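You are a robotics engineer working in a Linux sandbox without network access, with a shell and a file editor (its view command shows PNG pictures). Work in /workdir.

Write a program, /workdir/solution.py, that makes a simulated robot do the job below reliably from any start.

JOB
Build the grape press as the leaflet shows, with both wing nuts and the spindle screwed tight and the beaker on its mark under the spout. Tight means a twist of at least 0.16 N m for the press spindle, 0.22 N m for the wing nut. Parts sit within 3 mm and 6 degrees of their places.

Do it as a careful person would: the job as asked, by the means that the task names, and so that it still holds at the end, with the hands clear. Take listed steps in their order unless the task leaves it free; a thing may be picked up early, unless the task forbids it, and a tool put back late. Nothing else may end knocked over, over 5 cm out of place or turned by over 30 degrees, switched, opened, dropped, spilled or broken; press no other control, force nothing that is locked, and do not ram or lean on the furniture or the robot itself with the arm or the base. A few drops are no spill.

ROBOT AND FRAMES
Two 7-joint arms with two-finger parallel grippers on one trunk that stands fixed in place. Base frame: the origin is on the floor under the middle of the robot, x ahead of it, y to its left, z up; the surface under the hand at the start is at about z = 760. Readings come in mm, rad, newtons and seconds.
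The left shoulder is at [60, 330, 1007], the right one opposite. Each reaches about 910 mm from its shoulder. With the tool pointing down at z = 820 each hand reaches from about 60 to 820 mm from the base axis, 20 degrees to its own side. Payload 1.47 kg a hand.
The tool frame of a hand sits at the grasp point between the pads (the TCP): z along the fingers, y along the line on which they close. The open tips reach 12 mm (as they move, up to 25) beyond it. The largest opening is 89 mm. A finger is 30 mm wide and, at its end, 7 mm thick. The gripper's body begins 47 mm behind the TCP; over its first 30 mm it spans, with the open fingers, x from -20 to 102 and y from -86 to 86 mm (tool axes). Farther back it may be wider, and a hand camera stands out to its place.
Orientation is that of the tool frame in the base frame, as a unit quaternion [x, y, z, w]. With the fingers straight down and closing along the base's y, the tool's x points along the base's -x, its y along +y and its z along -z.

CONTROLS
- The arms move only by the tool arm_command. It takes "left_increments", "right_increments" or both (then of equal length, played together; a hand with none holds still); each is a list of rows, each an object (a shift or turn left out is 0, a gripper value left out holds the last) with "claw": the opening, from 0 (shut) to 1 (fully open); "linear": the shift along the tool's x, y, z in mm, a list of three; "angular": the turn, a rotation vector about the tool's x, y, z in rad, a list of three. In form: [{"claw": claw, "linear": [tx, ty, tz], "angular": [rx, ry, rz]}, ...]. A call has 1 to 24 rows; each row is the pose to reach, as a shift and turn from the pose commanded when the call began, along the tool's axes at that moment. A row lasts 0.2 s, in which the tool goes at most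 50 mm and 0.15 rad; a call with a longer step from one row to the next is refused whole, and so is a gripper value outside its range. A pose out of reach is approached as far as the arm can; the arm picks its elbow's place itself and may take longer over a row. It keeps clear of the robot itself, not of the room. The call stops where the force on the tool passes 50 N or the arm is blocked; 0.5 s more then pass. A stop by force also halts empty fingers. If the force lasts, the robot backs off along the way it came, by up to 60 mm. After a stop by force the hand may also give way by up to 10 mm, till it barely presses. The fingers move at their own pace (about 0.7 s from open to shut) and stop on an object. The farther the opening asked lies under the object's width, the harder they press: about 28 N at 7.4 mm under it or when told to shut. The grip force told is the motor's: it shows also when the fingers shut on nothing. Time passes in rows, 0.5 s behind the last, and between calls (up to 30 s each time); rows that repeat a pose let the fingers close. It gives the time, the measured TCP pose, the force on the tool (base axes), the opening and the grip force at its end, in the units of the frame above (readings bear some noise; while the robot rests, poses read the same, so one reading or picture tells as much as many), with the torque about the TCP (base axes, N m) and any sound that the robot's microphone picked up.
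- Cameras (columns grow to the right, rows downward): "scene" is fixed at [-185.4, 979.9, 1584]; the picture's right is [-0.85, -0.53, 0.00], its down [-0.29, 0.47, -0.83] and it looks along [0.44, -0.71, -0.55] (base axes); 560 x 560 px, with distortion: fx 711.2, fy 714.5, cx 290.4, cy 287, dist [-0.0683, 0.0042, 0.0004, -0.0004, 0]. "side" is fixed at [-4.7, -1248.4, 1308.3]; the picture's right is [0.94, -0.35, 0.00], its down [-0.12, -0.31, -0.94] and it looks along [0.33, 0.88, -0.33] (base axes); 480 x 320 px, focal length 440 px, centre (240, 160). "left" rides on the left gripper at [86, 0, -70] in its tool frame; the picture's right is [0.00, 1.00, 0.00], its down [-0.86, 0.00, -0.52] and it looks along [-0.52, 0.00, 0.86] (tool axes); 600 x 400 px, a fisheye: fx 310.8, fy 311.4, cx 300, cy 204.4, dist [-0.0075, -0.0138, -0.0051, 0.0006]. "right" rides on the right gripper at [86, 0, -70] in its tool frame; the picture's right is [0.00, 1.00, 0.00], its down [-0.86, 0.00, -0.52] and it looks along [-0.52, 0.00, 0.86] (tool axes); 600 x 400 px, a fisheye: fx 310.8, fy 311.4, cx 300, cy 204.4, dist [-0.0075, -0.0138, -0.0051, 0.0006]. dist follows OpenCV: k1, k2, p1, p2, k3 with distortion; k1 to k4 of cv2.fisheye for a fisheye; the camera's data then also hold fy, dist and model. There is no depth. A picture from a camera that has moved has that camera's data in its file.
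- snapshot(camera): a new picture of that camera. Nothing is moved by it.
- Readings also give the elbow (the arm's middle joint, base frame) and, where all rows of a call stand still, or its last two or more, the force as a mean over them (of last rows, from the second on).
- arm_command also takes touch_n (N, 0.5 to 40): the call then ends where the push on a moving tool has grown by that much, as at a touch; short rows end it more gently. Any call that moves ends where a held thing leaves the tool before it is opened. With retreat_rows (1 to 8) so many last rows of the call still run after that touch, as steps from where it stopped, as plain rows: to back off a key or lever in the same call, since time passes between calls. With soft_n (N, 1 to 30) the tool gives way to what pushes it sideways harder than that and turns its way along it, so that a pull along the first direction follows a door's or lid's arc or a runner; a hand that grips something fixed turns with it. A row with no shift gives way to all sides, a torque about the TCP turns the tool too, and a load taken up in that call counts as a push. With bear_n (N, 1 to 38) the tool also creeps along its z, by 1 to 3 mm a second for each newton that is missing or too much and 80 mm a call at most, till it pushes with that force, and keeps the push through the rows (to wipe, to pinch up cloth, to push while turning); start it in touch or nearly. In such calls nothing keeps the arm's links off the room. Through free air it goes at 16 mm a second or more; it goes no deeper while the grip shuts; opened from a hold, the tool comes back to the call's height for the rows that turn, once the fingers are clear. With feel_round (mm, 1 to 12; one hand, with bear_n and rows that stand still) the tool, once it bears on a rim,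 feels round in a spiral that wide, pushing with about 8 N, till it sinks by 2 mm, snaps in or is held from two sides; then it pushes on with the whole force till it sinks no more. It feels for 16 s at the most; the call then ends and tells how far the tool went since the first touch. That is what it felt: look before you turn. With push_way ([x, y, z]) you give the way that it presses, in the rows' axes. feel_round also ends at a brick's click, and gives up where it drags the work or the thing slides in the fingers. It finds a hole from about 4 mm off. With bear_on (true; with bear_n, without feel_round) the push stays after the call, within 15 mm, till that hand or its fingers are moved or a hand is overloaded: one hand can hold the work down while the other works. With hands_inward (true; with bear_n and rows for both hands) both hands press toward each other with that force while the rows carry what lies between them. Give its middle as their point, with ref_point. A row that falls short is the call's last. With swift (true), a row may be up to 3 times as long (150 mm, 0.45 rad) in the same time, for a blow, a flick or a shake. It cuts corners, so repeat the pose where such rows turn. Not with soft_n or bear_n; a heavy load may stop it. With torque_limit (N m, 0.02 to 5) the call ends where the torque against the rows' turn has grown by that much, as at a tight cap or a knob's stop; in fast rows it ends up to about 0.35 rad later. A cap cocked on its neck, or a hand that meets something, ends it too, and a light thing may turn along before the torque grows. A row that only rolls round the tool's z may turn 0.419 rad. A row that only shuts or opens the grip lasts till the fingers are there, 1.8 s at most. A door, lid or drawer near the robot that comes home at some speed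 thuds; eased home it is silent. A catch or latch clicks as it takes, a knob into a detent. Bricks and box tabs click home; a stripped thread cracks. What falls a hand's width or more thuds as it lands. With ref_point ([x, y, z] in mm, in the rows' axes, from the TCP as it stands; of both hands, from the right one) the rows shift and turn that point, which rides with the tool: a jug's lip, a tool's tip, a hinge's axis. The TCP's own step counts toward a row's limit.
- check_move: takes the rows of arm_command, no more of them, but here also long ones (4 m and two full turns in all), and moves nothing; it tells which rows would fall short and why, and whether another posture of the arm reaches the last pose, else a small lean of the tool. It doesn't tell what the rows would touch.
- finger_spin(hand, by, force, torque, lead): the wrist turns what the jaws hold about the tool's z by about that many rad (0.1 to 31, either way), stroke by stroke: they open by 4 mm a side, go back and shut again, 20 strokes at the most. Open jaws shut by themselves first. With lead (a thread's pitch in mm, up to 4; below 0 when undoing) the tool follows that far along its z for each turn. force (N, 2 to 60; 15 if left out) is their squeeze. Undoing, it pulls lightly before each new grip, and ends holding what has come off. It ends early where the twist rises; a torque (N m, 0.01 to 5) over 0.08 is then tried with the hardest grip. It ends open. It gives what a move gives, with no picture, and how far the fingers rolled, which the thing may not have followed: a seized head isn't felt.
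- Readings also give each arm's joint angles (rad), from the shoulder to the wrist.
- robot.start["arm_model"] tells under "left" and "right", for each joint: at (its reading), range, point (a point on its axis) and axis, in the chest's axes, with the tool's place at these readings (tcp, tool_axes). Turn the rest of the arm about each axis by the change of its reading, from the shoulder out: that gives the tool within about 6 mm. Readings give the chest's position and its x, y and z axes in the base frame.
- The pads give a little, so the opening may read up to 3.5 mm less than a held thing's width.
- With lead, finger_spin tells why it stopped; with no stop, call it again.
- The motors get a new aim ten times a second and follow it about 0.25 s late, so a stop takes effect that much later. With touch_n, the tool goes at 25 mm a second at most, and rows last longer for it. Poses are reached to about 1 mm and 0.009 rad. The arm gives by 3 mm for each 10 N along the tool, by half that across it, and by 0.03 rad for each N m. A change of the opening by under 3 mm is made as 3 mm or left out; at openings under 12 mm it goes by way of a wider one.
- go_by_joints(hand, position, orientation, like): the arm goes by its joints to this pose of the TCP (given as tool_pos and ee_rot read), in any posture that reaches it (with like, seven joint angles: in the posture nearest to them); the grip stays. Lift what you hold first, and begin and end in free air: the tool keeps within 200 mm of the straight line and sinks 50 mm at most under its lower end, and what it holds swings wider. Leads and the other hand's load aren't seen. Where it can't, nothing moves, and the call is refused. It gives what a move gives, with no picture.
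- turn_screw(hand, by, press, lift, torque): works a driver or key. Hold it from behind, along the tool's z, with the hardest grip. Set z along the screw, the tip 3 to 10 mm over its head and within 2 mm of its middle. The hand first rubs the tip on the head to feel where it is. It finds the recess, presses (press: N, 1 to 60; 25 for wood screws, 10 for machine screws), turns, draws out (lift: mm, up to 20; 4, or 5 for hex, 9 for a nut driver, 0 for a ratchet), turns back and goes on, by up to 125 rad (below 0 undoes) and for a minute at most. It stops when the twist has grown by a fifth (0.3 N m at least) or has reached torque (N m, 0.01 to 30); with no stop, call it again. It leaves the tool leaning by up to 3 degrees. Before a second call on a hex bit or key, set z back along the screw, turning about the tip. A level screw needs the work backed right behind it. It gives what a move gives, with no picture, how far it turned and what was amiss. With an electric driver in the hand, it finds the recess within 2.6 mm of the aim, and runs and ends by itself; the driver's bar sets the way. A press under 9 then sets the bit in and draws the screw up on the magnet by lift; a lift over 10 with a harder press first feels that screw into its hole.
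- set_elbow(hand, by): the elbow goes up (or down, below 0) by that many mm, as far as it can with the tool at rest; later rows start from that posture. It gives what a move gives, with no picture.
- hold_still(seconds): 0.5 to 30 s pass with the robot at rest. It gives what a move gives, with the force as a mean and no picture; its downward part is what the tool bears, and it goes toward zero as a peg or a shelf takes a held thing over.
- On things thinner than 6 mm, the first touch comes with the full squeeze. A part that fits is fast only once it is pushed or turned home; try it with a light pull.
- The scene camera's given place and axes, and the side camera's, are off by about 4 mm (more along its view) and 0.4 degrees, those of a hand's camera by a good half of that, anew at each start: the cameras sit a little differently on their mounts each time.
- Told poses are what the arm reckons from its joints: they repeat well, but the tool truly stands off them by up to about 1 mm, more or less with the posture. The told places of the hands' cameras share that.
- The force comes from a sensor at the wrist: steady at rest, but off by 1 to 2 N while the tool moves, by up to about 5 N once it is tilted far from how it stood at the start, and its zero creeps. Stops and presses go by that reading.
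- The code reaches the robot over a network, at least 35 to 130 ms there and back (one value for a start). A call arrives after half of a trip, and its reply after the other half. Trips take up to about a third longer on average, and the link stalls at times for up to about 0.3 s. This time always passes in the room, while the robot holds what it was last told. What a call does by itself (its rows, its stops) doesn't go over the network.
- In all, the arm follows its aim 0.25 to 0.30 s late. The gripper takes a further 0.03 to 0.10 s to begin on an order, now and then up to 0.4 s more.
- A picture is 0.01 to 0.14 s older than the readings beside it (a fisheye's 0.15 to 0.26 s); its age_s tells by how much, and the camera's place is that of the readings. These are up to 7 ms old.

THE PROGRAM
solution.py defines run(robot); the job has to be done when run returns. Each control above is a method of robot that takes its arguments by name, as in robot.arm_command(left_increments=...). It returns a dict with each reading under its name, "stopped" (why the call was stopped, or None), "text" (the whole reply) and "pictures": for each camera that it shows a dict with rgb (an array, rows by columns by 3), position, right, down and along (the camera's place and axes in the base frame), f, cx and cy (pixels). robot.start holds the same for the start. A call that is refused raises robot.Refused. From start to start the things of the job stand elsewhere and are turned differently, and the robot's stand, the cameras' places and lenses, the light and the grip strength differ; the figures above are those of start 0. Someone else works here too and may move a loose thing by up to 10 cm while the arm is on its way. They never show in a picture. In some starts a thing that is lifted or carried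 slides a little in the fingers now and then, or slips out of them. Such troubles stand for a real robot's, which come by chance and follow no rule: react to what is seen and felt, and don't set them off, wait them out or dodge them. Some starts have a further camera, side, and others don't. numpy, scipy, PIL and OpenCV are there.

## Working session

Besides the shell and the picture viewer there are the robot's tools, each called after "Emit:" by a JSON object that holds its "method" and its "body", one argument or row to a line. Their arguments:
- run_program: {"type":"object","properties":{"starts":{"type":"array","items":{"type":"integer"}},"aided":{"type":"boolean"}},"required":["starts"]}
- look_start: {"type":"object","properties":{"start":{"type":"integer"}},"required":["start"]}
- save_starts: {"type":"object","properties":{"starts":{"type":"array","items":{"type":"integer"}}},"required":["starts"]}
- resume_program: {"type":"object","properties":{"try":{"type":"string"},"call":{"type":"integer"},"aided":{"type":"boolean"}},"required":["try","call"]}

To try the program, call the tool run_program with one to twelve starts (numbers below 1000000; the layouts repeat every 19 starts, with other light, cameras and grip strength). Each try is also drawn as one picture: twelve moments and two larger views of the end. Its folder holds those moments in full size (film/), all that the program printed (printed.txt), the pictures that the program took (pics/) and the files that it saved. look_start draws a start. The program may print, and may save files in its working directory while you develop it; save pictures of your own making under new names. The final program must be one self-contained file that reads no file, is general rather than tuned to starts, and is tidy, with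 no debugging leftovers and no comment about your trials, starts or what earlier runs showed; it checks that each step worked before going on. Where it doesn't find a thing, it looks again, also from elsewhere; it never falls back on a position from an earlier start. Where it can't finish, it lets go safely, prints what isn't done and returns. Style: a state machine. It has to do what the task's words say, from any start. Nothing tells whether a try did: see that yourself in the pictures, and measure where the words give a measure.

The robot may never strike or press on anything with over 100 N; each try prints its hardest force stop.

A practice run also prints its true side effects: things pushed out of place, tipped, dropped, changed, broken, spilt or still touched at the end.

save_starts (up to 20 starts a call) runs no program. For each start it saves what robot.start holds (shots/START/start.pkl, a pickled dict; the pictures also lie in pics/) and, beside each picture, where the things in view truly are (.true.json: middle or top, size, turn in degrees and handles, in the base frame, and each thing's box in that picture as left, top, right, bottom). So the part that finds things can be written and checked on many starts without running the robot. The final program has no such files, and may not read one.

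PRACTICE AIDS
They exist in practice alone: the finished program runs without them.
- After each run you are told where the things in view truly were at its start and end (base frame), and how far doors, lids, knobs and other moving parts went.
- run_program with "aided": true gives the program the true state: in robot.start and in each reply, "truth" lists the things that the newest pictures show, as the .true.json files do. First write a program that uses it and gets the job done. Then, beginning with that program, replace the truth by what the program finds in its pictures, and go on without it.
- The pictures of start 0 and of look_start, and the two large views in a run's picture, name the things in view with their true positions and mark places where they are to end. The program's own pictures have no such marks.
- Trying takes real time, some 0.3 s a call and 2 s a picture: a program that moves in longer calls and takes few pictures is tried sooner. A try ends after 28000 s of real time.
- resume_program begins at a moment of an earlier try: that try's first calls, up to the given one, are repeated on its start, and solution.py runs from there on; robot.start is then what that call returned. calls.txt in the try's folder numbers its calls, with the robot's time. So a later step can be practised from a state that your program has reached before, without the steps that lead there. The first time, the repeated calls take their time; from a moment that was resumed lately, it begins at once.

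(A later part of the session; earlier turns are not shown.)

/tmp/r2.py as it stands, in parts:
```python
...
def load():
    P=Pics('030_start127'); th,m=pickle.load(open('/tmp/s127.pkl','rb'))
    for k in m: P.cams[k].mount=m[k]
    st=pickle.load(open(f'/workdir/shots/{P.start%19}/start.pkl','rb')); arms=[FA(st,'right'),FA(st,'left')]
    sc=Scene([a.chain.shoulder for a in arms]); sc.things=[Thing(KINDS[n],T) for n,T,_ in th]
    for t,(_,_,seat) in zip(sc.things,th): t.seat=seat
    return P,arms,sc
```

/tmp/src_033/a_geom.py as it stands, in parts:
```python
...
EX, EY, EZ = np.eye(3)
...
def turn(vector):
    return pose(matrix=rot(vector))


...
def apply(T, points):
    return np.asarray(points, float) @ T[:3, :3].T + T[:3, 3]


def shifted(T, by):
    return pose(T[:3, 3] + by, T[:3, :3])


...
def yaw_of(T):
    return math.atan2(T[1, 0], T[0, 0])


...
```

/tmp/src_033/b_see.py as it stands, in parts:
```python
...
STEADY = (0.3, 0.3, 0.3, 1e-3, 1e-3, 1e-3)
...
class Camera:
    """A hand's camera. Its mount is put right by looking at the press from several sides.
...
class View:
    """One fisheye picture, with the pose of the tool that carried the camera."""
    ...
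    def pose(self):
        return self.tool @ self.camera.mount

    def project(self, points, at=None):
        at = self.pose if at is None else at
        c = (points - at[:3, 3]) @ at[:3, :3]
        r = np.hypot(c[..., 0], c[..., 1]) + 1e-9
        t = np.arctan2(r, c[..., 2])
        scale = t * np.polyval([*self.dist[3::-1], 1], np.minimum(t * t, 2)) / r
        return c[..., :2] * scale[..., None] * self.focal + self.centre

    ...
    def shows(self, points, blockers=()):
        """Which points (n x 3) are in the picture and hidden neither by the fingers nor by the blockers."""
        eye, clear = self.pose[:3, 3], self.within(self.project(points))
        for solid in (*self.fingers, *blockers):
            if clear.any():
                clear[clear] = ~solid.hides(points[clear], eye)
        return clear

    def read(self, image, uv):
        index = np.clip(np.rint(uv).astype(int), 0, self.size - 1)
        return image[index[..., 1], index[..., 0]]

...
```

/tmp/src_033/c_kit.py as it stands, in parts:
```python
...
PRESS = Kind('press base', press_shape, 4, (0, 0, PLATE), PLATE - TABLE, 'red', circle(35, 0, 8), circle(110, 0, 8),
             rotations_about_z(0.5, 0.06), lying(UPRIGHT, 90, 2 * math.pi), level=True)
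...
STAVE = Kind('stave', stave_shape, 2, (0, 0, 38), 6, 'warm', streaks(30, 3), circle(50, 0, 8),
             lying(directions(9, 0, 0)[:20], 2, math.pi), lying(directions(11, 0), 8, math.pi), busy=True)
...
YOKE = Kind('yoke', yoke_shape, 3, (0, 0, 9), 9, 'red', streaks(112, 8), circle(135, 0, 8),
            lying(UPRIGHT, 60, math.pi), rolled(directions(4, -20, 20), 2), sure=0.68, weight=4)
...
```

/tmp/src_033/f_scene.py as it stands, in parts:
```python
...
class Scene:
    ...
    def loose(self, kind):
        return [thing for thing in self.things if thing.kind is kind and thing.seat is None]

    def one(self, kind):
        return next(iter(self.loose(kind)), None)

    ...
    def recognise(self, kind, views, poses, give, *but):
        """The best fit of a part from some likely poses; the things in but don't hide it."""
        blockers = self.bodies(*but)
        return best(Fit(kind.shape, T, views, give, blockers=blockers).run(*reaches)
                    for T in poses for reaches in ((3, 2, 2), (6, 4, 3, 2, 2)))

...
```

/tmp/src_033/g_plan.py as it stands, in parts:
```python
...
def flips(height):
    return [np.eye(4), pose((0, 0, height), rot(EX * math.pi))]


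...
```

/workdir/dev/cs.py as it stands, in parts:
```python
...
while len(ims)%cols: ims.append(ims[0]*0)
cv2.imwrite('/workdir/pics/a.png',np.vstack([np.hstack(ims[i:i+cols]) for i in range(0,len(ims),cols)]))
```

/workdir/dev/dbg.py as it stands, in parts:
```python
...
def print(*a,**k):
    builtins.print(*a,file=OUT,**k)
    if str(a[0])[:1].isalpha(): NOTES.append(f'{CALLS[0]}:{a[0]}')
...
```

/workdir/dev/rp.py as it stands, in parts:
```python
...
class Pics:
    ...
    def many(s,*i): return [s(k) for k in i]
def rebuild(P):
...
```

```bash
cd /workdir && export OPENBLAS_NUM_THREADS=1 && grep -l "does not take" runs/*/log.txt runs/*/printed.txt 2>/dev/null; grep -A32 "=== 16" runs/028_start114/log.txt | cut -c1-150; cat > /tmp/b139.py <<'E'
exec(open('/workdir/dev/rp.py').read())
P=Pics('033_start139'); arms,sc=rebuild(P); pr=sc.one(PRESS).T
y=sc.loose(YOKE)[0]; print('before',y.centre.round(1),np.degrees(yaw_of(y.T)))
for t in sc.loose(STAVE): sc.things.remove(t)
f=sc.recognise(YOKE,P.many(73,74,75),[shifted(y.T,np.array([dx,dy,0]))@turn(EZ*a) for dx in (-10,0,10) for dy in (-25,-15,0) for a in (-.05,0,.05)],(3,3,3,.1,.1,.1),y); print('after',apply(f.T,YOKE.middle).round(1),np.degrees(yaw_of(f.T)),f.match)
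for i in (69,70,76,77,78): T=P(i).tool; print(i,T[:3,3].round(1),T[:3,0].round(2),T[:3,2].round(2))
E
timeout -s INT 500 python3 /tmp/b139.py; sed -n 425,450p runs/033_start139/calls.txt | tr '\n' ';'
```

```text
runs/026_start86/log.txt
runs/029_start108/log.txt
runs/034_start139/log.txt
runs/033_start139/printed.txt
[717 t1228 r1178] next_step === 16 spindle
[717 t1228 r1178] plan 
    left w52 c0.84/0.18 24>45 final [552. 239. 796.]
[717 t1228 r1179] approach 
    rec spindle v[97] m0.13 e-43 d[-0.4  3.1 -0.2 -0.   0.   0. ]
spindle, approach: it is not where it was
[723 t1238 r1194] recover 
[723 t1238 r1194] find 
    rec spindle v[98, 99, 100] m0.47 e45 d[-6.4  1.8 -3.3 -4.2 -7.9  2.2]
    closely spindle v[98, 99, 100] 12.5s (0.74, 212, array([542. , 241.2, 794.3]), array([0.18, 0.92, 0.34]))
    rec spindle v[101, 102, 103] m0.71 e192 d[ 0.1  0.2  0.6 -0.   1.   0.3]
[743 t1275 r1243] plan 
    left w52 c1.12/0.18 25>45 final [542. 241. 797.]
[743 t1275 r1243] approach 
    rec spindle v[104] m0.80 e69 d[-0.2  0.7 -0.2 -0.  -0.  -0. ]
[747 t1280 r1248] grasp 
    feel free [0.1 0.3 0.4] F[-0.8  0.8 -0.2]
    shut 51.4 F[-0.7  0.8 -0.1]
[752 t1288 r1255] transport 
[754 t1297 r1265] align 
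    hand spindle v105 m0.88 d[ 0.1  0.1  1.7  0.4  0.8 -0.4]
    press press base v[105] m0.72 e610 d[ 0.3 -0.1 -0.4  0.  -0.   0.2]
[756 t1298 r1268] seat 
    feel touch [ 0.2 -0.3  2.4] F[-0.8  1.2  0.7]
[760 t1304 r1276] release 
[762 t1306 r1277] check 
    press press base v[106] m0.71 e984 d[ 0.3  0.2 -0.1 -0.  -0.  -0.1]
    rec spindle v[106] m0.78 e65 d[-0.7  0.1  0.6  0.1 -0.5  0. ]
    off [-0.4 -0.5  0.5 -0.  -0.2  0. ]
[764 t1307 r1280] seated 
[764 t1307 r1280] take_head 
    press press base v[107] m0.73 e1111 d[-0.5 -0.4 -0.1  0.   0.   0. ]
    refit spindle v[107] m0.88 e86 d[ 0.1 -0.  -1.   0.4 -0.2 -0.1]
before [493.6 220.7 778.8] -0.02995583745785415
after [488.6 195.2 777.4] -0.7582295705001383 0.9047912418159058
69 [493.2 221.3 845.2] [-0. -1.  0.] [-0. -0. -1.]
70 [371.9 130.  982.5] [-0.93 -0.29  0.24] [-0.23 -0.07 -0.97]
76 [486.2 194.5 844.1] [ 0.01  1.   -0.  ] [ 0.01 -0.   -1.  ]
77 [ 515.1  -52.5 1021.1] [-0.02 -1.   -0.  ] [-0.01  0.   -1.  ]
78 [ 513.8  -51.6 1005.2] [-0.01 -1.    0.01] [-0.   -0.01 -1.  ]
425 689.1 s arm_command;426 691.3 s go_by_joints;427 692.5 s arm_command;428 693.6 s hold_still;429 693.7 s snapshot;430 696.2 s go_by_joints;431 697.3 s hold_still;432 697.4 s snapshot;433 700.5 s go_by_joints;434 701.6 s hold_still;435 701.7 s snapshot;436 719.8 s go_by_joints;437 720.9 s hold_still;438 720.9 s snapshot;439 724.4 s go_by_joints;440 725.5 s hold_still;441 725.5 s snapshot;442 728.2 s go_by_joints;443 729.3 s hold_still;444 729.4 s snapshot;445 732.0 s go_by_joints;446 734.1 s go_by_joints;447 736.9 s go_by_joints;448 739.0 s go_by_joints;449 741.2 s arm_command;450 742.2 s hold_still;
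```

```bash
cd /workdir && sed -n 412,426p runs/033_start139/calls.txt | tr '\n' ';'; echo; for r in 026_start86 029_start108; do echo == $r; grep -n "^[a-zA-Z]\|===" runs/$r/log.txt | cut -c1-120 | tail -32; done; ls runs | grep -E "108|86"
```

```text
412 672.1 s go_by_joints;413 673.8 s go_by_joints;414 674.8 s arm_command;415 675.9 s hold_still;416 675.9 s snapshot;417 677.1 s arm_command;418 677.9 s arm_command;419 680.3 s arm_command;420 681.3 s arm_command;421 683.8 s arm_command;422 685.9 s arm_command;423 687.1 s arm_command;424 688.0 s arm_command;425 689.1 s arm_command;426 691.3 s go_by_joints;
== 026_start86
295:[431 t705 r696] next_step === 10 lower hoop
318:[464 t754 r742] next_step === 11 top ring
340:[488 t787 r773] next_step === 12 plunger
362:[514 t826 r808] next_step === 13 yoke
371:DROP yoke u0.74 [   4.   17. 1022.]
373:yoke, transport: injected
399:[571 t922 r917] next_step === 14 wing nut
417:DROP wing nut u0.43 [  13.  104. 1024.]
420:wing nut, transport: injected
432:wing nut, grasp: the fingers met something
513:[804 t1357 r1430] next_step === 15 wing nut
525:DROP wing nut u0.19 [ -83. -371.  887.]
528:wing nut, transport: injected
627:[1034 t1787 r2021] next_step === 16 spindle
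655:spindle, take_head: its head is not where it was
673:spindle, screw: the thread does not take
693:spindle, screw: the thread does not take
716:spindle, screw: the thread does not take
736:spindle, screw: the thread does not take
756:spindle, screw: the thread does not take
779:spindle, screw: the thread does not take
799:spindle, screw: the thread does not take
819:spindle, screw: the thread does not take
842:spindle, screw: the thread does not take
862:spindle, screw: the thread does not take
863:SKIPPED spindle
864:[1488 t2665 r2968] next_step === 17 beaker
875:DROP beaker u0.58 [-145.    3.  883.]
877:beaker, transport: injected
904:The grape press is built.
905:TRUE staves(10) 1.0; beaker -0.2,-0.4,0.0; hoop -0.1,-0.3,0.0 -90d; plunger -1.1,-0.3,0.0; ring 1.9,-0.3,-0.5 89d; y
906:END calls 1562 t2786 real 3060 cpu 367 left 0
== 029_start108
47:yoke, check: it does not sit right
74:[585 t947 r691] next_step === 14 wing nut
146:[717 t1172 r951] next_step === 15 wing nut
208:[842 t1389 r1179] next_step === 16 spindle
243:spindle, screw: the thread does not take
261:spindle, screw: the thread does not take
281:spindle, screw: the thread does not take
304:spindle, screw: the thread does not take
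324:spindle, screw: the thread does not take
344:spindle, screw: the thread does not take
365:spindle, screw: the thread does not take
385:spindle, screw: the thread does not take
405:spindle, screw: the thread does not take
428:spindle, screw: the thread does not take
446:spindle, screw: the thread does not take
466:spindle, screw: the thread does not take
489:spindle, screw: the thread does not take
509:spindle, screw: the thread does not take
512:Not done: spindle, beaker
513:TRUE staves(10) 0.9; beaker 156.4,-388.3,0.0; hoop 0.1,-0.8,0.0 -89d; plunger 0.1,0.2,0.0; ring 1.1,-0.7,-0.5 -90d; 
514:END calls 1428 t2517 real 2305 cpu 139 left 2
026_start86
028_start108
029_start108
```

```bash
cd /workdir && cat src/i_pilot.py src/e_arm.py
```

```text
# ---------------------------------------------------------------- through free air

CRUISE = TABLE + 110
LOW = BOARD + 45
BERTH = 12.0


def eye_pose(point, distance, heading, slant):
    """The tool pose whose camera faces a point from the side of a heading, slant off the vertical."""
    T = downward((0, 0, 0), heading, slant - math.asin(-MOUNT[0, 2]))
    eye = T @ MOUNT
    return shifted(T, point - distance * eye[:3, 2] - eye[:3, 3])


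class Pilot:
    """Takes one arm at a time through free air, while the other is parked."""

    def __init__(self, arms, scene):
        self.arms, self.scene, self.active = arms, scene, list(arms)
        self.phase = 0.0

    @staticmethod
    def ascent(arm, T, q, balls):
        """Tool poses and postures over a pose, from cruising height up."""
        stops, least = [], max(0, CRUISE - placed(balls, T)[:, 2].min())
        for rise in least + np.arange(0, 260, 50):
            high = shifted(T, rise * EZ)
            q = arm.chain.solve(high, q, stiff=40)
            if q is None or (rise > least and arm.chain.strain(q) > 1.1):
                break
            stops.append((high, q))
        return stops

    @staticmethod
    def clear(arm, start, end, balls, room):
        """Whether an arm can swing from one posture to another."""
        for q in np.linspace(start, end, 3 + int(np.abs(end - start) @ (16, 16, 12, 14, 8, 8, 4)))[1:-1]:
            hand = placed(balls, arm.chain.pose(q))
            if hand[:, 2].min() < CRUISE - 25 or room.clearance(hand, BERTH) < BERTH:
                return False
            if not arm.chain.clear(q, balls, room, BERTH):
                return False
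        return True

    def route(self, arm, T, q, balls, room):
        """The tool poses and postures between which an arm swings on its way to a pose."""
        ups, downs = self.ascent(arm, arm.aim, arm.q, balls) or [(arm.aim, arm.q)], self.ascent(arm, T, q, balls)
        for i, j in sorted(itertools.product(range(len(ups)), range(len(downs))), key=sum):
            if self.clear(arm, ups[i][1], downs[j][1], balls, room):
                return [ups[i], downs[j]]
        for (_, start), (_, end) in zip(ups[-1:], downs[-1:]):
            for shoulder, elbow in ((-0.4, 1.9), (-0.1, 1.2), (-0.7, 1.6)):
                via = (start + end) / 2
                via[[1, 3]] = shoulder, elbow
                if self.clear(arm, start, via, balls, room) and self.clear(arm, via, end, balls, room):
                    return [ups[-1], (arm.chain.pose(via), via), downs[-1]]
        raise Trouble('there is no free way for the arm')

    @staticmethod
    def skim(poses, balls, room):
        """Some tool poses, each just so high that the load passes over the things, with even slopes between."""
        heights = []
        for T in poses:
            hand = placed(balls, T)
            rises = LOW - hand[:, 2].min() + np.arange(0, 330, 15)
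            free = (rise for rise in rises if room.clearance(hand + (0, 0, rise, 0), FREE) >= FREE)
            heights.append(T[2, 3] + next(free, rises[-1]))
        steps = np.arange(len(poses))
        heights = (heights - 50 * np.maximum(0, np.abs(steps - steps[:, None]) - 1)).max(1)
        return [shifted(T, EZ * (height - T[2, 3])) for T, height in zip(poses, heights)]

    def low_way(self, arm, T, q, balls, room):
        """Tool poses that carry a part low to a pose, round the front of the press rather than over it; or None."""
        count = 3 + int(max(math.dist(arm.aim[:2, 3], T[:2, 3]) / 28, np.abs(q - arm.q).max() / 0.1))
        turns = [arm.aim, *map(arm.chain.pose, np.linspace(arm.q, q, count)[1:-1]), T]
        line, tray = np.linspace(arm.aim[:3, 3], T[:3, 3], count), self.scene.one(MAT).T
        aside = np.maximum(0, apply(inv(tray), line)[:, 0] + 125) * np.sin(np.linspace(0, math.pi, count)) ** 0.6
        ways = []
        for bulge in (0, 0.5, 1):
            poses = [pose(at, turned[:3, :3]) for at, turned in zip(line - np.outer(bulge * aside, tray[:3, 0]), turns)]
            way = [arm.aim, *self.skim(poses, balls, room), T]
            points = np.array([step[:3, 3] for step in way])
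            ways.append((np.linalg.norm(np.diff(points, axis=0), axis=1) @ (points[1:, 2] - BOARD), way[1:]))
        for _, way in sorted(ways, key=lambda pair: pair[0]):
            path = arm.chain.follow(way, arm.q)
            if path and np.abs(path[-1] - q).max() < 0.7 and all(arm.chain.clear(q, balls, room, BERTH) for q in path):
                if all(room.clearance(placed(balls, step), BERTH) >= BERTH for step in way):
                    return way
        return None

    def travel(self, arm, T, q, gap=None, held=None, hold=None):
        """Goes to a tool pose in free air; gap is the opening wanted there."""
        self.park(next(other for other in self.arms if other is not arm))
        self.active = [arm]
        self.fly(arm, T, q, gap, held, hold)

    def fly(self, arm, T, q, gap=None, held=None, hold=None):
        balls, room = load_balls(arm.gap, held and held.kind, hold), self.scene.room(held)
        if held and (way := self.low_way(arm, T, q, balls, room)):
            arrived = arm.glide(*way, pace=36) and (np.abs(arm.q - q).max() < 0.25 or arm.swing(q, T))
        else:
            arrived = self.take_route(arm, self.route(arm, T, q, balls, room), T, gap)
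        if not arrived or apart(arm.T, T)[0] > 8:
            raise Trouble(f'the {arm.name} arm was stopped on its way')

    @staticmethod
    def take_route(arm, route, T, gap):
        """Rises to a route, swings along it and sinks to a pose. Tells whether nothing stopped the arm."""
        (first, start), *stops = route
        moving = apart(first, arm.aim)[0] < 1 or arm.glide(first)
        for stop, end in stops:
            pieces = 1 + int(np.abs(end - start)[:6].max() / 1.3)
            for k in range(1, pieces + 1):
                moving = moving and arm.swing(start + (end - start) * k / pieces, stop if k == pieces else None)
            start = end
        if apart(T, stops[-1][0])[0] > 1 or (gap and abs(gap - arm.gap) > 2):
            moving = moving and arm.glide(T, gap=gap)
        return moving

    def park(self, arm):
        if arm in self.active:
            self.fly(arm, arm.chain.pose(arm.chain.parking), arm.chain.parking)
            self.active.remove(arm)

    def outlooks(self, arm, point, distance, slants):
        """For each slant, a pose and posture from which an arm's camera sees a point; as unlike as may be."""
        room, balls = self.scene.room(), load_balls(OPEN)
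        blockers = [body for body in self.scene.bodies() if body.distance(point) > 15]
        chosen, bearings, headings = [], [], list(self.phase + np.arange(12) * math.pi / 6)
        for slant in slants:
            options = []
            for heading in headings:
                T = eye_pose(point, distance, heading, slant)
                eye, hand = (T @ MOUNT)[:3, 3], placed(balls, T)
                if room.clearance(hand, FREE) < FREE or any(body.hides(point[None], eye)[0] for body in blockers):
                    continue
                for q in arm.chain.postures(T)[:1]:
                    if arm.chain.clear(q, balls, room, FREE):
                        novelty = min([abs(wrap(heading - other)) for other in bearings], default=2)
                        effort = arm.chain.strain(q) ** 2 + 0.1 * abs(q[4]) + 0.02 * abs(q[6] - arm.q[6])
                        options.append((effort - min(novelty, 2), heading, T, q))
            if options:
                _, heading, T, q = min(options, key=lambda option: option[0])
                headings.remove(heading), bearings.append(heading), chosen.append((T, q))
        return sorted(chosen, key=lambda outlook: outlook[1][6], reverse=bool(arm.q[6] > 0))

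    def look_at(self, point, distance, slants, arm=None):
        """Pictures of a point from several sides, never twice from the same places."""
        self.phase += 0.2
        best = []
        for each in [arm] if arm else sorted(self.arms, key=lambda each: each not in self.active):
            for far in (distance, distance + 60, distance + 130):
                if len(best) < len(slants) and len(outlooks := self.outlooks(each, point, far, slants)) > len(best):
                    arm, best = each, outlooks
        views = []
        for T, q in best:
            with contextlib.suppress(Trouble):
                self.travel(arm, T, q, OPEN)
                views.append(arm.look())
        return views


# ---------------------------------------------------------------- moving

OPEN = 89.0


class Trouble(Exception):
    """A step did not work; the state machine decides what to do about it."""


class Arm:
    def __init__(self, robot, name):
        self.robot, self.name = robot, name
        chest = pose(robot.start['chest position'], np.array(robot.start['chest axes']).T)
        self.chain = Chain(robot.start['arm_model'][name], chest)
        self.camera = Camera()
        self.take(robot.start, True)

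    def take(self, reply, lost_aim=False):
        """Takes in the readings of a reply."""
        def get(key):
            return np.array(reply[f'{self.name}_{key}'], float)
        self.T = pose(get('tool_pos'), Rotation.from_quat(get('ee_rot')).as_matrix())
        self.q, self.force, self.moment = get('joint angles'), get('force'), get('moment')
        self.gap, self.stopped = float(get('finger_gap')), reply['stopped']
        if lost_aim or apart(self.T, self.aim)[0] > 8:
            self.aim = self.T

    @property
    def roll(self):
        return self.chain.roll(self.q)

    def play(self, poses, gap=None, **options):
        """Goes through tool poses, one a row. Tells whether it came to the end without a stop."""
        for first in range(0, len(poses), 24):
            rows, back, way = [], inv(self.aim), [self.aim, *poses[first:first + 24]]
            for T in way[1:]:
                rows.append({'linear': (back @ T)[:3, 3].tolist(), 'angular': rotvec(back @ T).tolist()})
                if gap is not None:
                    rows[-1]['claw'] = min(1.0, max(0.0, gap / OPEN))
            reply = self.robot.arm_command(**{f'{self.name}_increments': rows}, **options)
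            self.aim = way[-1]
            self.take(reply)
            if self.stopped:
                self.aim = self.T if 'torque_limit' in options else self.nearest_on(way)
                return False
        return True

    def nearest_on(self, way):
        """Where the commanded pose lies after a stop: on the way, as far along as the tool got."""
        def off(T):
            far, angle = apart(T, self.T)
            return far + 60 * angle
        rows = sorted(zip(way, way[1:]), key=lambda ends: off(ends[0]) + off(ends[1]) - apart(*ends)[0])
        best = min((between(*ends, share) for ends in rows[:2] for share in np.linspace(0, 1, 31)), key=off)
        return best if off(best) < 5 else self.T

    def glide(self, *targets, gap=None, pace=30.0, rest=0, **options):
        """Goes along straight lines, pace mm a row."""
        poses, start = [], self.aim
        for T in targets:
            far, angle = apart(start, T)
            n = math.ceil(max(far / pace, angle / min(0.12, pace / 150), 1e-6))
            poses += [between(start, T, (i + 1) / n) for i in range(n)]
            start = T
        return self.play(poses + [start] * rest, gap, **options)

    def shift(self, by, **options):
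        return self.glide(shifted(self.aim, by), **options)

    def feel(self, target, force, slow=8.0):
        """Goes to a pose, the last stretch slowly, or up to a touch. Tells whether the way was free."""
        far = max(apart(self.aim, target)[0], 0.1)
        shares = [*np.arange(20, far - slow, 20) / far, *np.arange(max(far - slow, 1), far, 2) / far, 1]
        return self.play([between(self.aim, target, share) for share in shares], touch_n=force)

    def trim(self):
        """Takes up what the tool lacks of its aim."""
        target, (far, angle) = self.aim, apart(self.T, self.aim)
        if far > 0.35 or angle > 0.004:
            self.aim = self.T
            self.glide(target)

    def jaws(self, gap):
        return self.play([self.aim], gap)

    def swing(self, q, T=None, splits=2):
        """Goes by the joints to a posture; in halves, and at last in rows, where the robot sees no way."""
        T = self.chain.pose(q) if T is None else T
        try:
            reply = self.robot.go_by_joints(hand=self.name, position=T[:3, 3].tolist(), like=q.tolist(),
                                            orientation=Rotation.from_matrix(T[:3, :3]).as_quat().tolist())
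        except self.robot.Refused:
            if not splits:
                return self.glide(T)
            return self.swing((self.q + q) / 2, None, splits - 1) and self.swing(q, T, splits - 1)
        self.aim = T
        self.take(reply)
        return not self.stopped

    def rest(self, seconds=0.5):
        self.take(self.robot.hold_still(seconds=seconds))

    def look(self):
        self.rest()
        picture = self.robot.snapshot(camera=self.name)['pictures'][self.name]
        told = frame(picture['position'], picture['along'], picture['right']) @ inv(MOUNT)
        return View(picture, self.camera, pose(self.T[:3, 3], told[:3, :3]), self.gap)
```

```bash
cd /workdir && export OPENBLAS_NUM_THREADS=1 && grep -lE "^yoke, (transport|align|seat|grasp|check)|DROP yoke" runs/*/log.txt runs/*/printed.txt 2>/dev/null | while read f; do echo "$f: $(grep -E '^yoke,|DROP yoke|^spindle,|built|Not done|SKIPPED' $f | cut -c1-50 | uniq -c | tr -s ' ' | tr '\n' '|' | cut -c1-330)"; done; python3 - <<'E'
import pickle,glob
for r in ('034_start139','029_start108','026_start86','028_start114'):
    d=pickle.load(open(f'/workdir/runs/{r}/log.pkl','rb'))
    for v in d['views'][::-1]:
        t=[x for x in v['truth'] or [] if 'yoke' in x['name']]
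        if t: print(r,t[0]); break
E
```

```text
runs/024_start59/log.txt:  1 SKIPPED stave| 1 yoke, approach: it is not where it was| 6 yoke, grasp: the fingers met something| 1 DROP yoke u0.81 [ -82. 227. 1009.]| 1 yoke, transport: injected| 2 SKIPPED wing nut|
runs/024_start61/log.txt:  1 SKIPPED stave| 1 SKIPPED plunger| 1 DROP yoke u0.75 [-78. 275. 901.]| 1 yoke, transport: injected| 1 spindle, transport: injected| 1 The grape press is built.|
runs/024_start64/log.txt:  1 SKIPPED stave| 1 yoke, approach: it is not where it was| 1 DROP yoke u0.28 [-27. 351. 873.]| 1 yoke, transport: injected| 1 spindle, transport: injected| 1 The grape press is built.|
runs/024_start68/log.txt:  1 SKIPPED stave| 1 DROP yoke u0.24 [-79. 250. 887.]| 1 yoke, transport: injected| 3 yoke, grasp: the fingers met something| 1 Not done: beaker|
runs/025_start71/log.txt:  1 DROP yoke u0.63 [ 15. 113. 1028.]| 1 yoke, transport: injected| 1 spindle, transport: injected| 1 The grape press is built.|
runs/025_start72/log.txt:  1 DROP yoke u0.44 [ 15. 176. 1016.]| 1 yoke, transport: injected| 1 spindle, approach: it is not where it was| 1 The grape press is built.|
runs/025_start74/log.txt:  1 yoke, grasp: the fingers met something| 1 spindle, transport: injected| 1 The grape press is built.|
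runs/025_start75/log.txt:  1 DROP yoke u0.29 [-59. 307. 973.]| 1 yoke, transport: injected| 1 spindle, approach: the left arm was stopped on its| 1 The grape press is built.|
runs/025_start76/log.txt:  1 DROP yoke u0.24 [-60. 291. 908.]| 1 yoke, transport: injected| 1 spindle, approach: it is not where it was| 1 The grape press is built.|
runs/025_start77/log.txt:  1 yoke, grasp: the fingers met something| 1 spindle, transport: injected|
runs/025_start78/log.txt:  1 DROP yoke u0.98 [ 0. -0. 1021.]| 1 yoke, transport: injected| 1 spindle, transport: injected| 1 The grape press is built.|
runs/025_start79/log.txt:  1 DROP yoke u0.25 [-37. 299. 950.]| 1 yoke, transport: injected| 1 spindle, grasp: the fingers met something| 1 The grape press is built.|
runs/026_start70/log.txt:  1 DROP yoke u0.29 [-61. 289. 950.]| 1 yoke, transport: injected| 1 spindle, transport: injected| 1 The grape press is built.|
runs/026_start82/log.txt:  1 DROP yoke u0.54 [ -10. 238. 1007.]| 1 yoke, transport: injected| 1 spindle, transport: injected| 1 The grape press is built.|
runs/026_start86/log.txt:  1 DROP yoke u0.74 [ 4. 17. 1022.]| 1 yoke, transport: injected| 1 spindle, take_head: its head is not where it was| 10 spindle, screw: the thread does not take| 1 SKIPPED spindle| 1 The grape press is built.|
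runs/026_start88/log.txt:  1 DROP yoke u0.24 [-27. 274. 958.]| 1 yoke, transport: injected| 1 Not done: beaker|
runs/027_start106/log.txt:  1 yoke, transport: the right arm was stopped on its | 4 yoke, grasp: the fingers met something| 1 The grape press is built.|
runs/028_start108/log.txt:  1 yoke, transport: the right arm was stopped on its | 1 yoke, seat: it does not go in| 2 yoke, shove: the left arm was stopped on its way| 1 yoke, plan: no grip fits in| 1 yoke, approach: there is no free way for the arm| 1 yoke, grasp: it is caught on something| 1 yoke, approach: there is no free way for the arm| 1 yoke, trans
runs/029_start108/log.txt:  1 yoke, check: it does not sit right| 14 spindle, screw: the thread does not take| 1 Not done: spindle, beaker|
runs/030_start130/printed.txt:  1 yoke, transport: the right arm was stopped on its | 13 yoke, plan: no grip fits in| 1 Not done: yoke, wing nut, wing nut, spindle, beake|
runs/033_start139/printed.txt:  1 yoke, transport: the left arm was stopped on its w| 1 spindle, check: it does not sit right| 13 spindle, screw: the thread does not take| 1 Not done: spindle, beaker|
034_start139 {'name': 'press yoke', 'centre': [515.0, -53.0, 941.0], 'size': [228.0, 30.0, 18.0], 'yaw': 89.0, 'tilt': 180, 'foot_top_z': [932.0, 950.0]}
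029_start108 {'name': 'press yoke', 'centre': [455.0, -123.0, 941.0], 'size': [228.0, 30.0, 18.0], 'yaw': 89.0, 'tilt': 180, 'foot_top_z': [932.0, 950.0]}
026_start86 {'name': 'press yoke', 'centre': [476.0, -164.0, 941.0], 'size': [228.0, 30.0, 18.0], 'yaw': -89.0, 'tilt': 180, 'foot_top_z': [932.0, 950.0]}
028_start114 {'name': 'press yoke', 'centre': [415.0, -25.0, 941.0], 'size': [228.0, 30.0, 18.0], 'yaw': -97.0, 'tilt': 0, 'foot_top_z': [932.0, 950.0]}
```

```bash
cd /workdir && export OPENBLAS_NUM_THREADS=1 && cat > /tmp/faces.py <<'E'
exec(open('/workdir/dev/rp.py').read())
def patch(view,T,y=0,half=18,n=240,z=18):
    g=np.linspace(-half,half,n); X,Y=np.meshgrid(g,g); pts=apply(T,np.column_stack([X.ravel(),Y.ravel()+y,np.full(n*n,z)]))
    px=view.project(pts); px=px[0] if isinstance(px,tuple) else px
    return px.reshape(n,n,2).astype(np.float32)
rows=[]
for r in ('029_start108','026_start86','028_start114','028_start115','028_start116','028_start117','026_start82','026_start70'):
    d=pickle.load(open(f'/workdir/runs/{r}/log.pkl','rb')); ims=[]
    fs=[f for f in d['fits'] if f[1]=='yoke' and len(f[2])==1][-3:]
    for tag,name,vs,T0,T in fs:
        v=d['views'][vs[0]]; p=dict(v['picture']); rgb=cv2.imdecode(p['rgb'],1); p['rgb']=rgb; cam=Camera(STEADY); cam.mount=v['mount']
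        view=View(p,cam,v['tool'],v['gap']); m=patch(view,T)
        im=cv2.remap(rgb,m[...,0],m[...,1],cv2.INTER_CUBIC)[...,::-1].copy(); im=(255*(im/255.)**0.55).astype(np.uint8)
        t=[x for x in v['truth'] or [] if 'yoke' in x['name']]
        cv2.putText(im,f'{r[9:]} {tag} tilt {t and t[0]["tilt"]}',(3,14),0,0.5,(255,255,255),1); ims.append(im)
    while len(ims)<3: ims.append(ims[0]*0)
    rows.append(np.hstack(ims))
cv2.imwrite('/workdir/pics/a.png',np.vstack([np.hstack(rows[i:i+2]) for i in range(0,8,2)]))
E
grep -n "def \|^class " src/b_see.py; timeout -s INT 300 python3 /tmp/faces.py
```

```text
13:def finger_tip(gap):
18:def finger_bodies(gap):
28:def sector(twice, side=0.0):
33:class Camera:
39:    def __init__(self, give=UNTRIED):
43:class View:
46:    def __init__(self, picture, camera, tool, gap):
59:    def pose(self):
62:    def project(self, points, at=None):
70:    def rays(self, uv, at=None):
78:    def within(self, uv):
81:    def shows(self, points, blockers=()):
89:    def read(self, image, uv):
93:    def cached(self, key, make):
98:    def thin_edges(self):
112:    def besides(self, points, pieces):
127:    def heeds(self, uv, along):
133:    def field(self, blur):
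135:        def make():
142:    def corners(self):
144:        def make():
150:    def tint(self, name):
152:        def make():
164:    def nearest_edges(self, uv, along, reach):
184:class Fit:
191:    def __init__(self, shape, T, views, give=LOOSE, axes=np.eye(3), blockers=(), camera=None, pivot=None):
200:    def eye(self, k):
204:    def measure(self, k, reach, anew):
222:    def step(self, reach, anew):
244:    def run(self, *reaches):
264:def sweep(shape, middle, views, centre, rotations, shifts, blur):
```

View /workdir/pics/a.png

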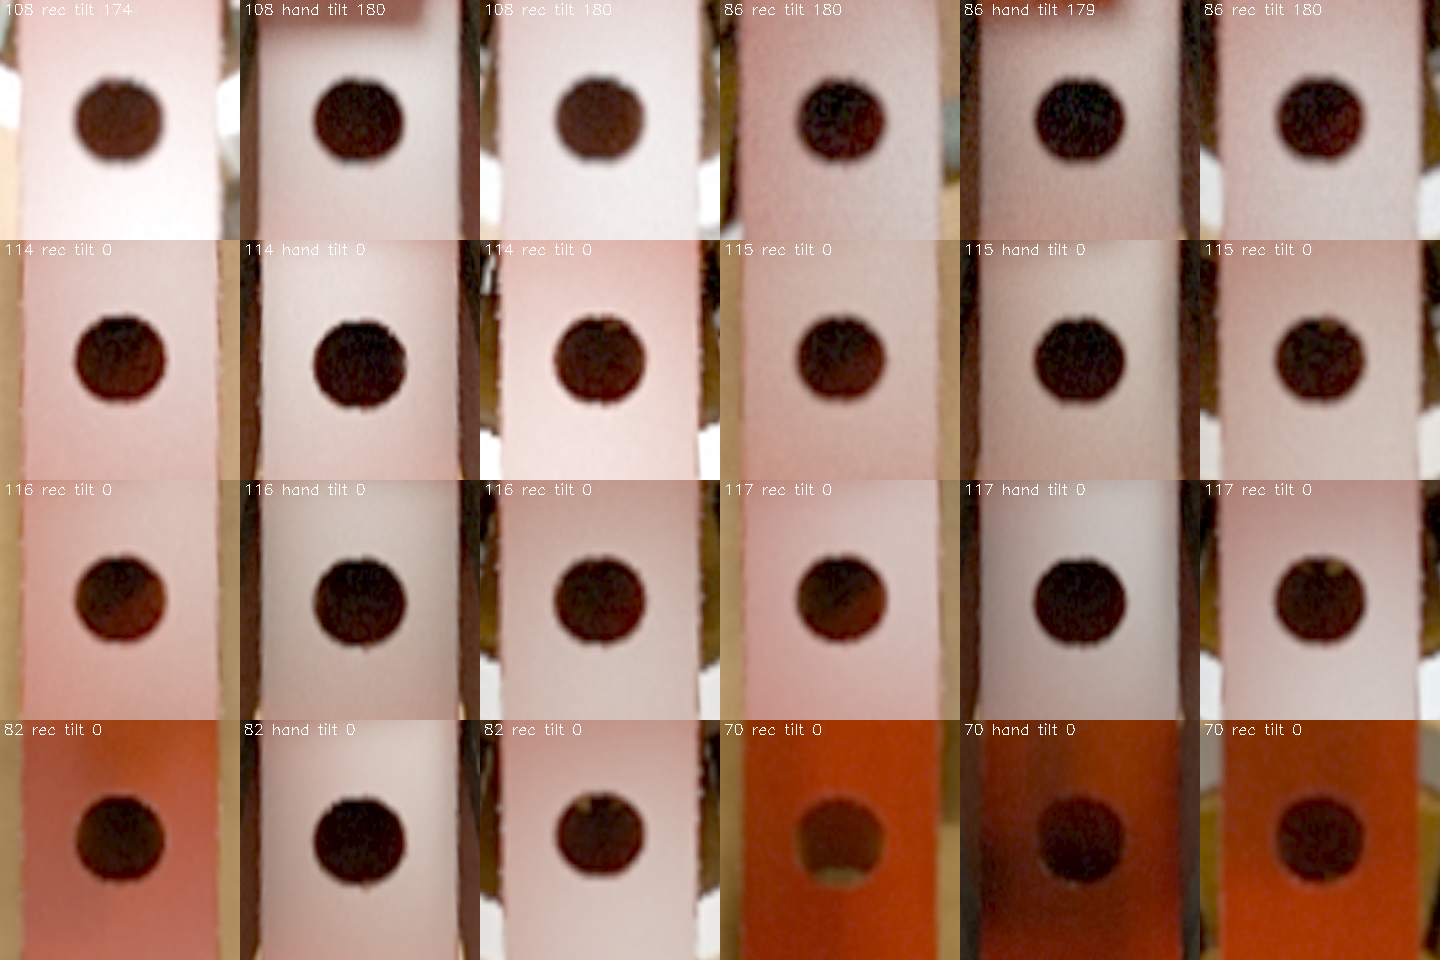

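```bash
cd /workdir && export OPENBLAS_NUM_THREADS=1 && cat > /tmp/faces2.py <<'E'
exec(open('/workdir/dev/rp.py').read())
def patch(view,T,y=0,half=18,n=220,z=18):
    g=np.linspace(-half,half,n); X,Y=np.meshgrid(g,g); pts=apply(T,np.column_stack([X.ravel(),Y.ravel()+y,np.full(n*n,z)]))
    px=view.project(pts); px=px[0] if isinstance(px,tuple) else px
    return px.reshape(n,n,2).astype(np.float32)
rows=[]
for r in ('029_start108','026_start86','028_start114','028_start115','026_start82','026_start70'):
    d=pickle.load(open(f'/workdir/runs/{r}/log.pkl','rb')); c=[]
    for tag,name,vs,T0,T in d['fits']:
        if name!='yoke' or tag=='hand' or abs(T[2,2])<0.98 or T[2,3]>900: continue
        if T[2,2]<0: T=T@flips(18)[1]
        for vi in vs:
            v=d['views'][vi]; p=dict(v['picture']); rgb=cv2.imdecode(p['rgb'],1); p['rgb']=rgb; cam=Camera(STEADY); cam.mount=v['mount']
            t=[x for x in v['truth'] or [] if 'yoke' in x['name']]
            if r in('029_start108','026_start86') and not(t and t[0]['tilt']>170): continue
            view=View(p,cam,v['tool'],v['gap'])
            for y in (-100,100):
                pt=apply(T,(0,y,18)); m=patch(view,T,y)
                if m.min()<2 or m[...,0].max()>598 or m[...,1].max()>398 or not view.shows(pt[None])[0]: continue
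                e=view.pose[:3,3]-pt; im=cv2.remap(rgb,m[...,0],m[...,1],cv2.INTER_CUBIC)[...,::-1].copy(); im=(255*(im/255.)**0.55).astype(np.uint8)
                cv2.putText(im,f'{r[9:]} tilt {t and t[0]["tilt"]} d{np.linalg.norm(e):.0f}',(3,14),0,0.5,(255,255,255),1); c.append((np.linalg.norm(e)**2/e[2],vi,y,im))
    seen={}; [seen.setdefault((x[1],x[2]),x) for x in c]; ims=[x[3] for x in sorted(seen.values(),key=lambda x:x[0])[:7]]
    while len(ims)<7: ims.append(np.zeros((220,220,3),np.uint8))
    rows.append(np.hstack(ims))
cv2.imwrite('/workdir/pics/a.png',np.vstack(rows))
E
timeout -s INT 300 python3 /tmp/faces2.py
```

```text
(no output)
```

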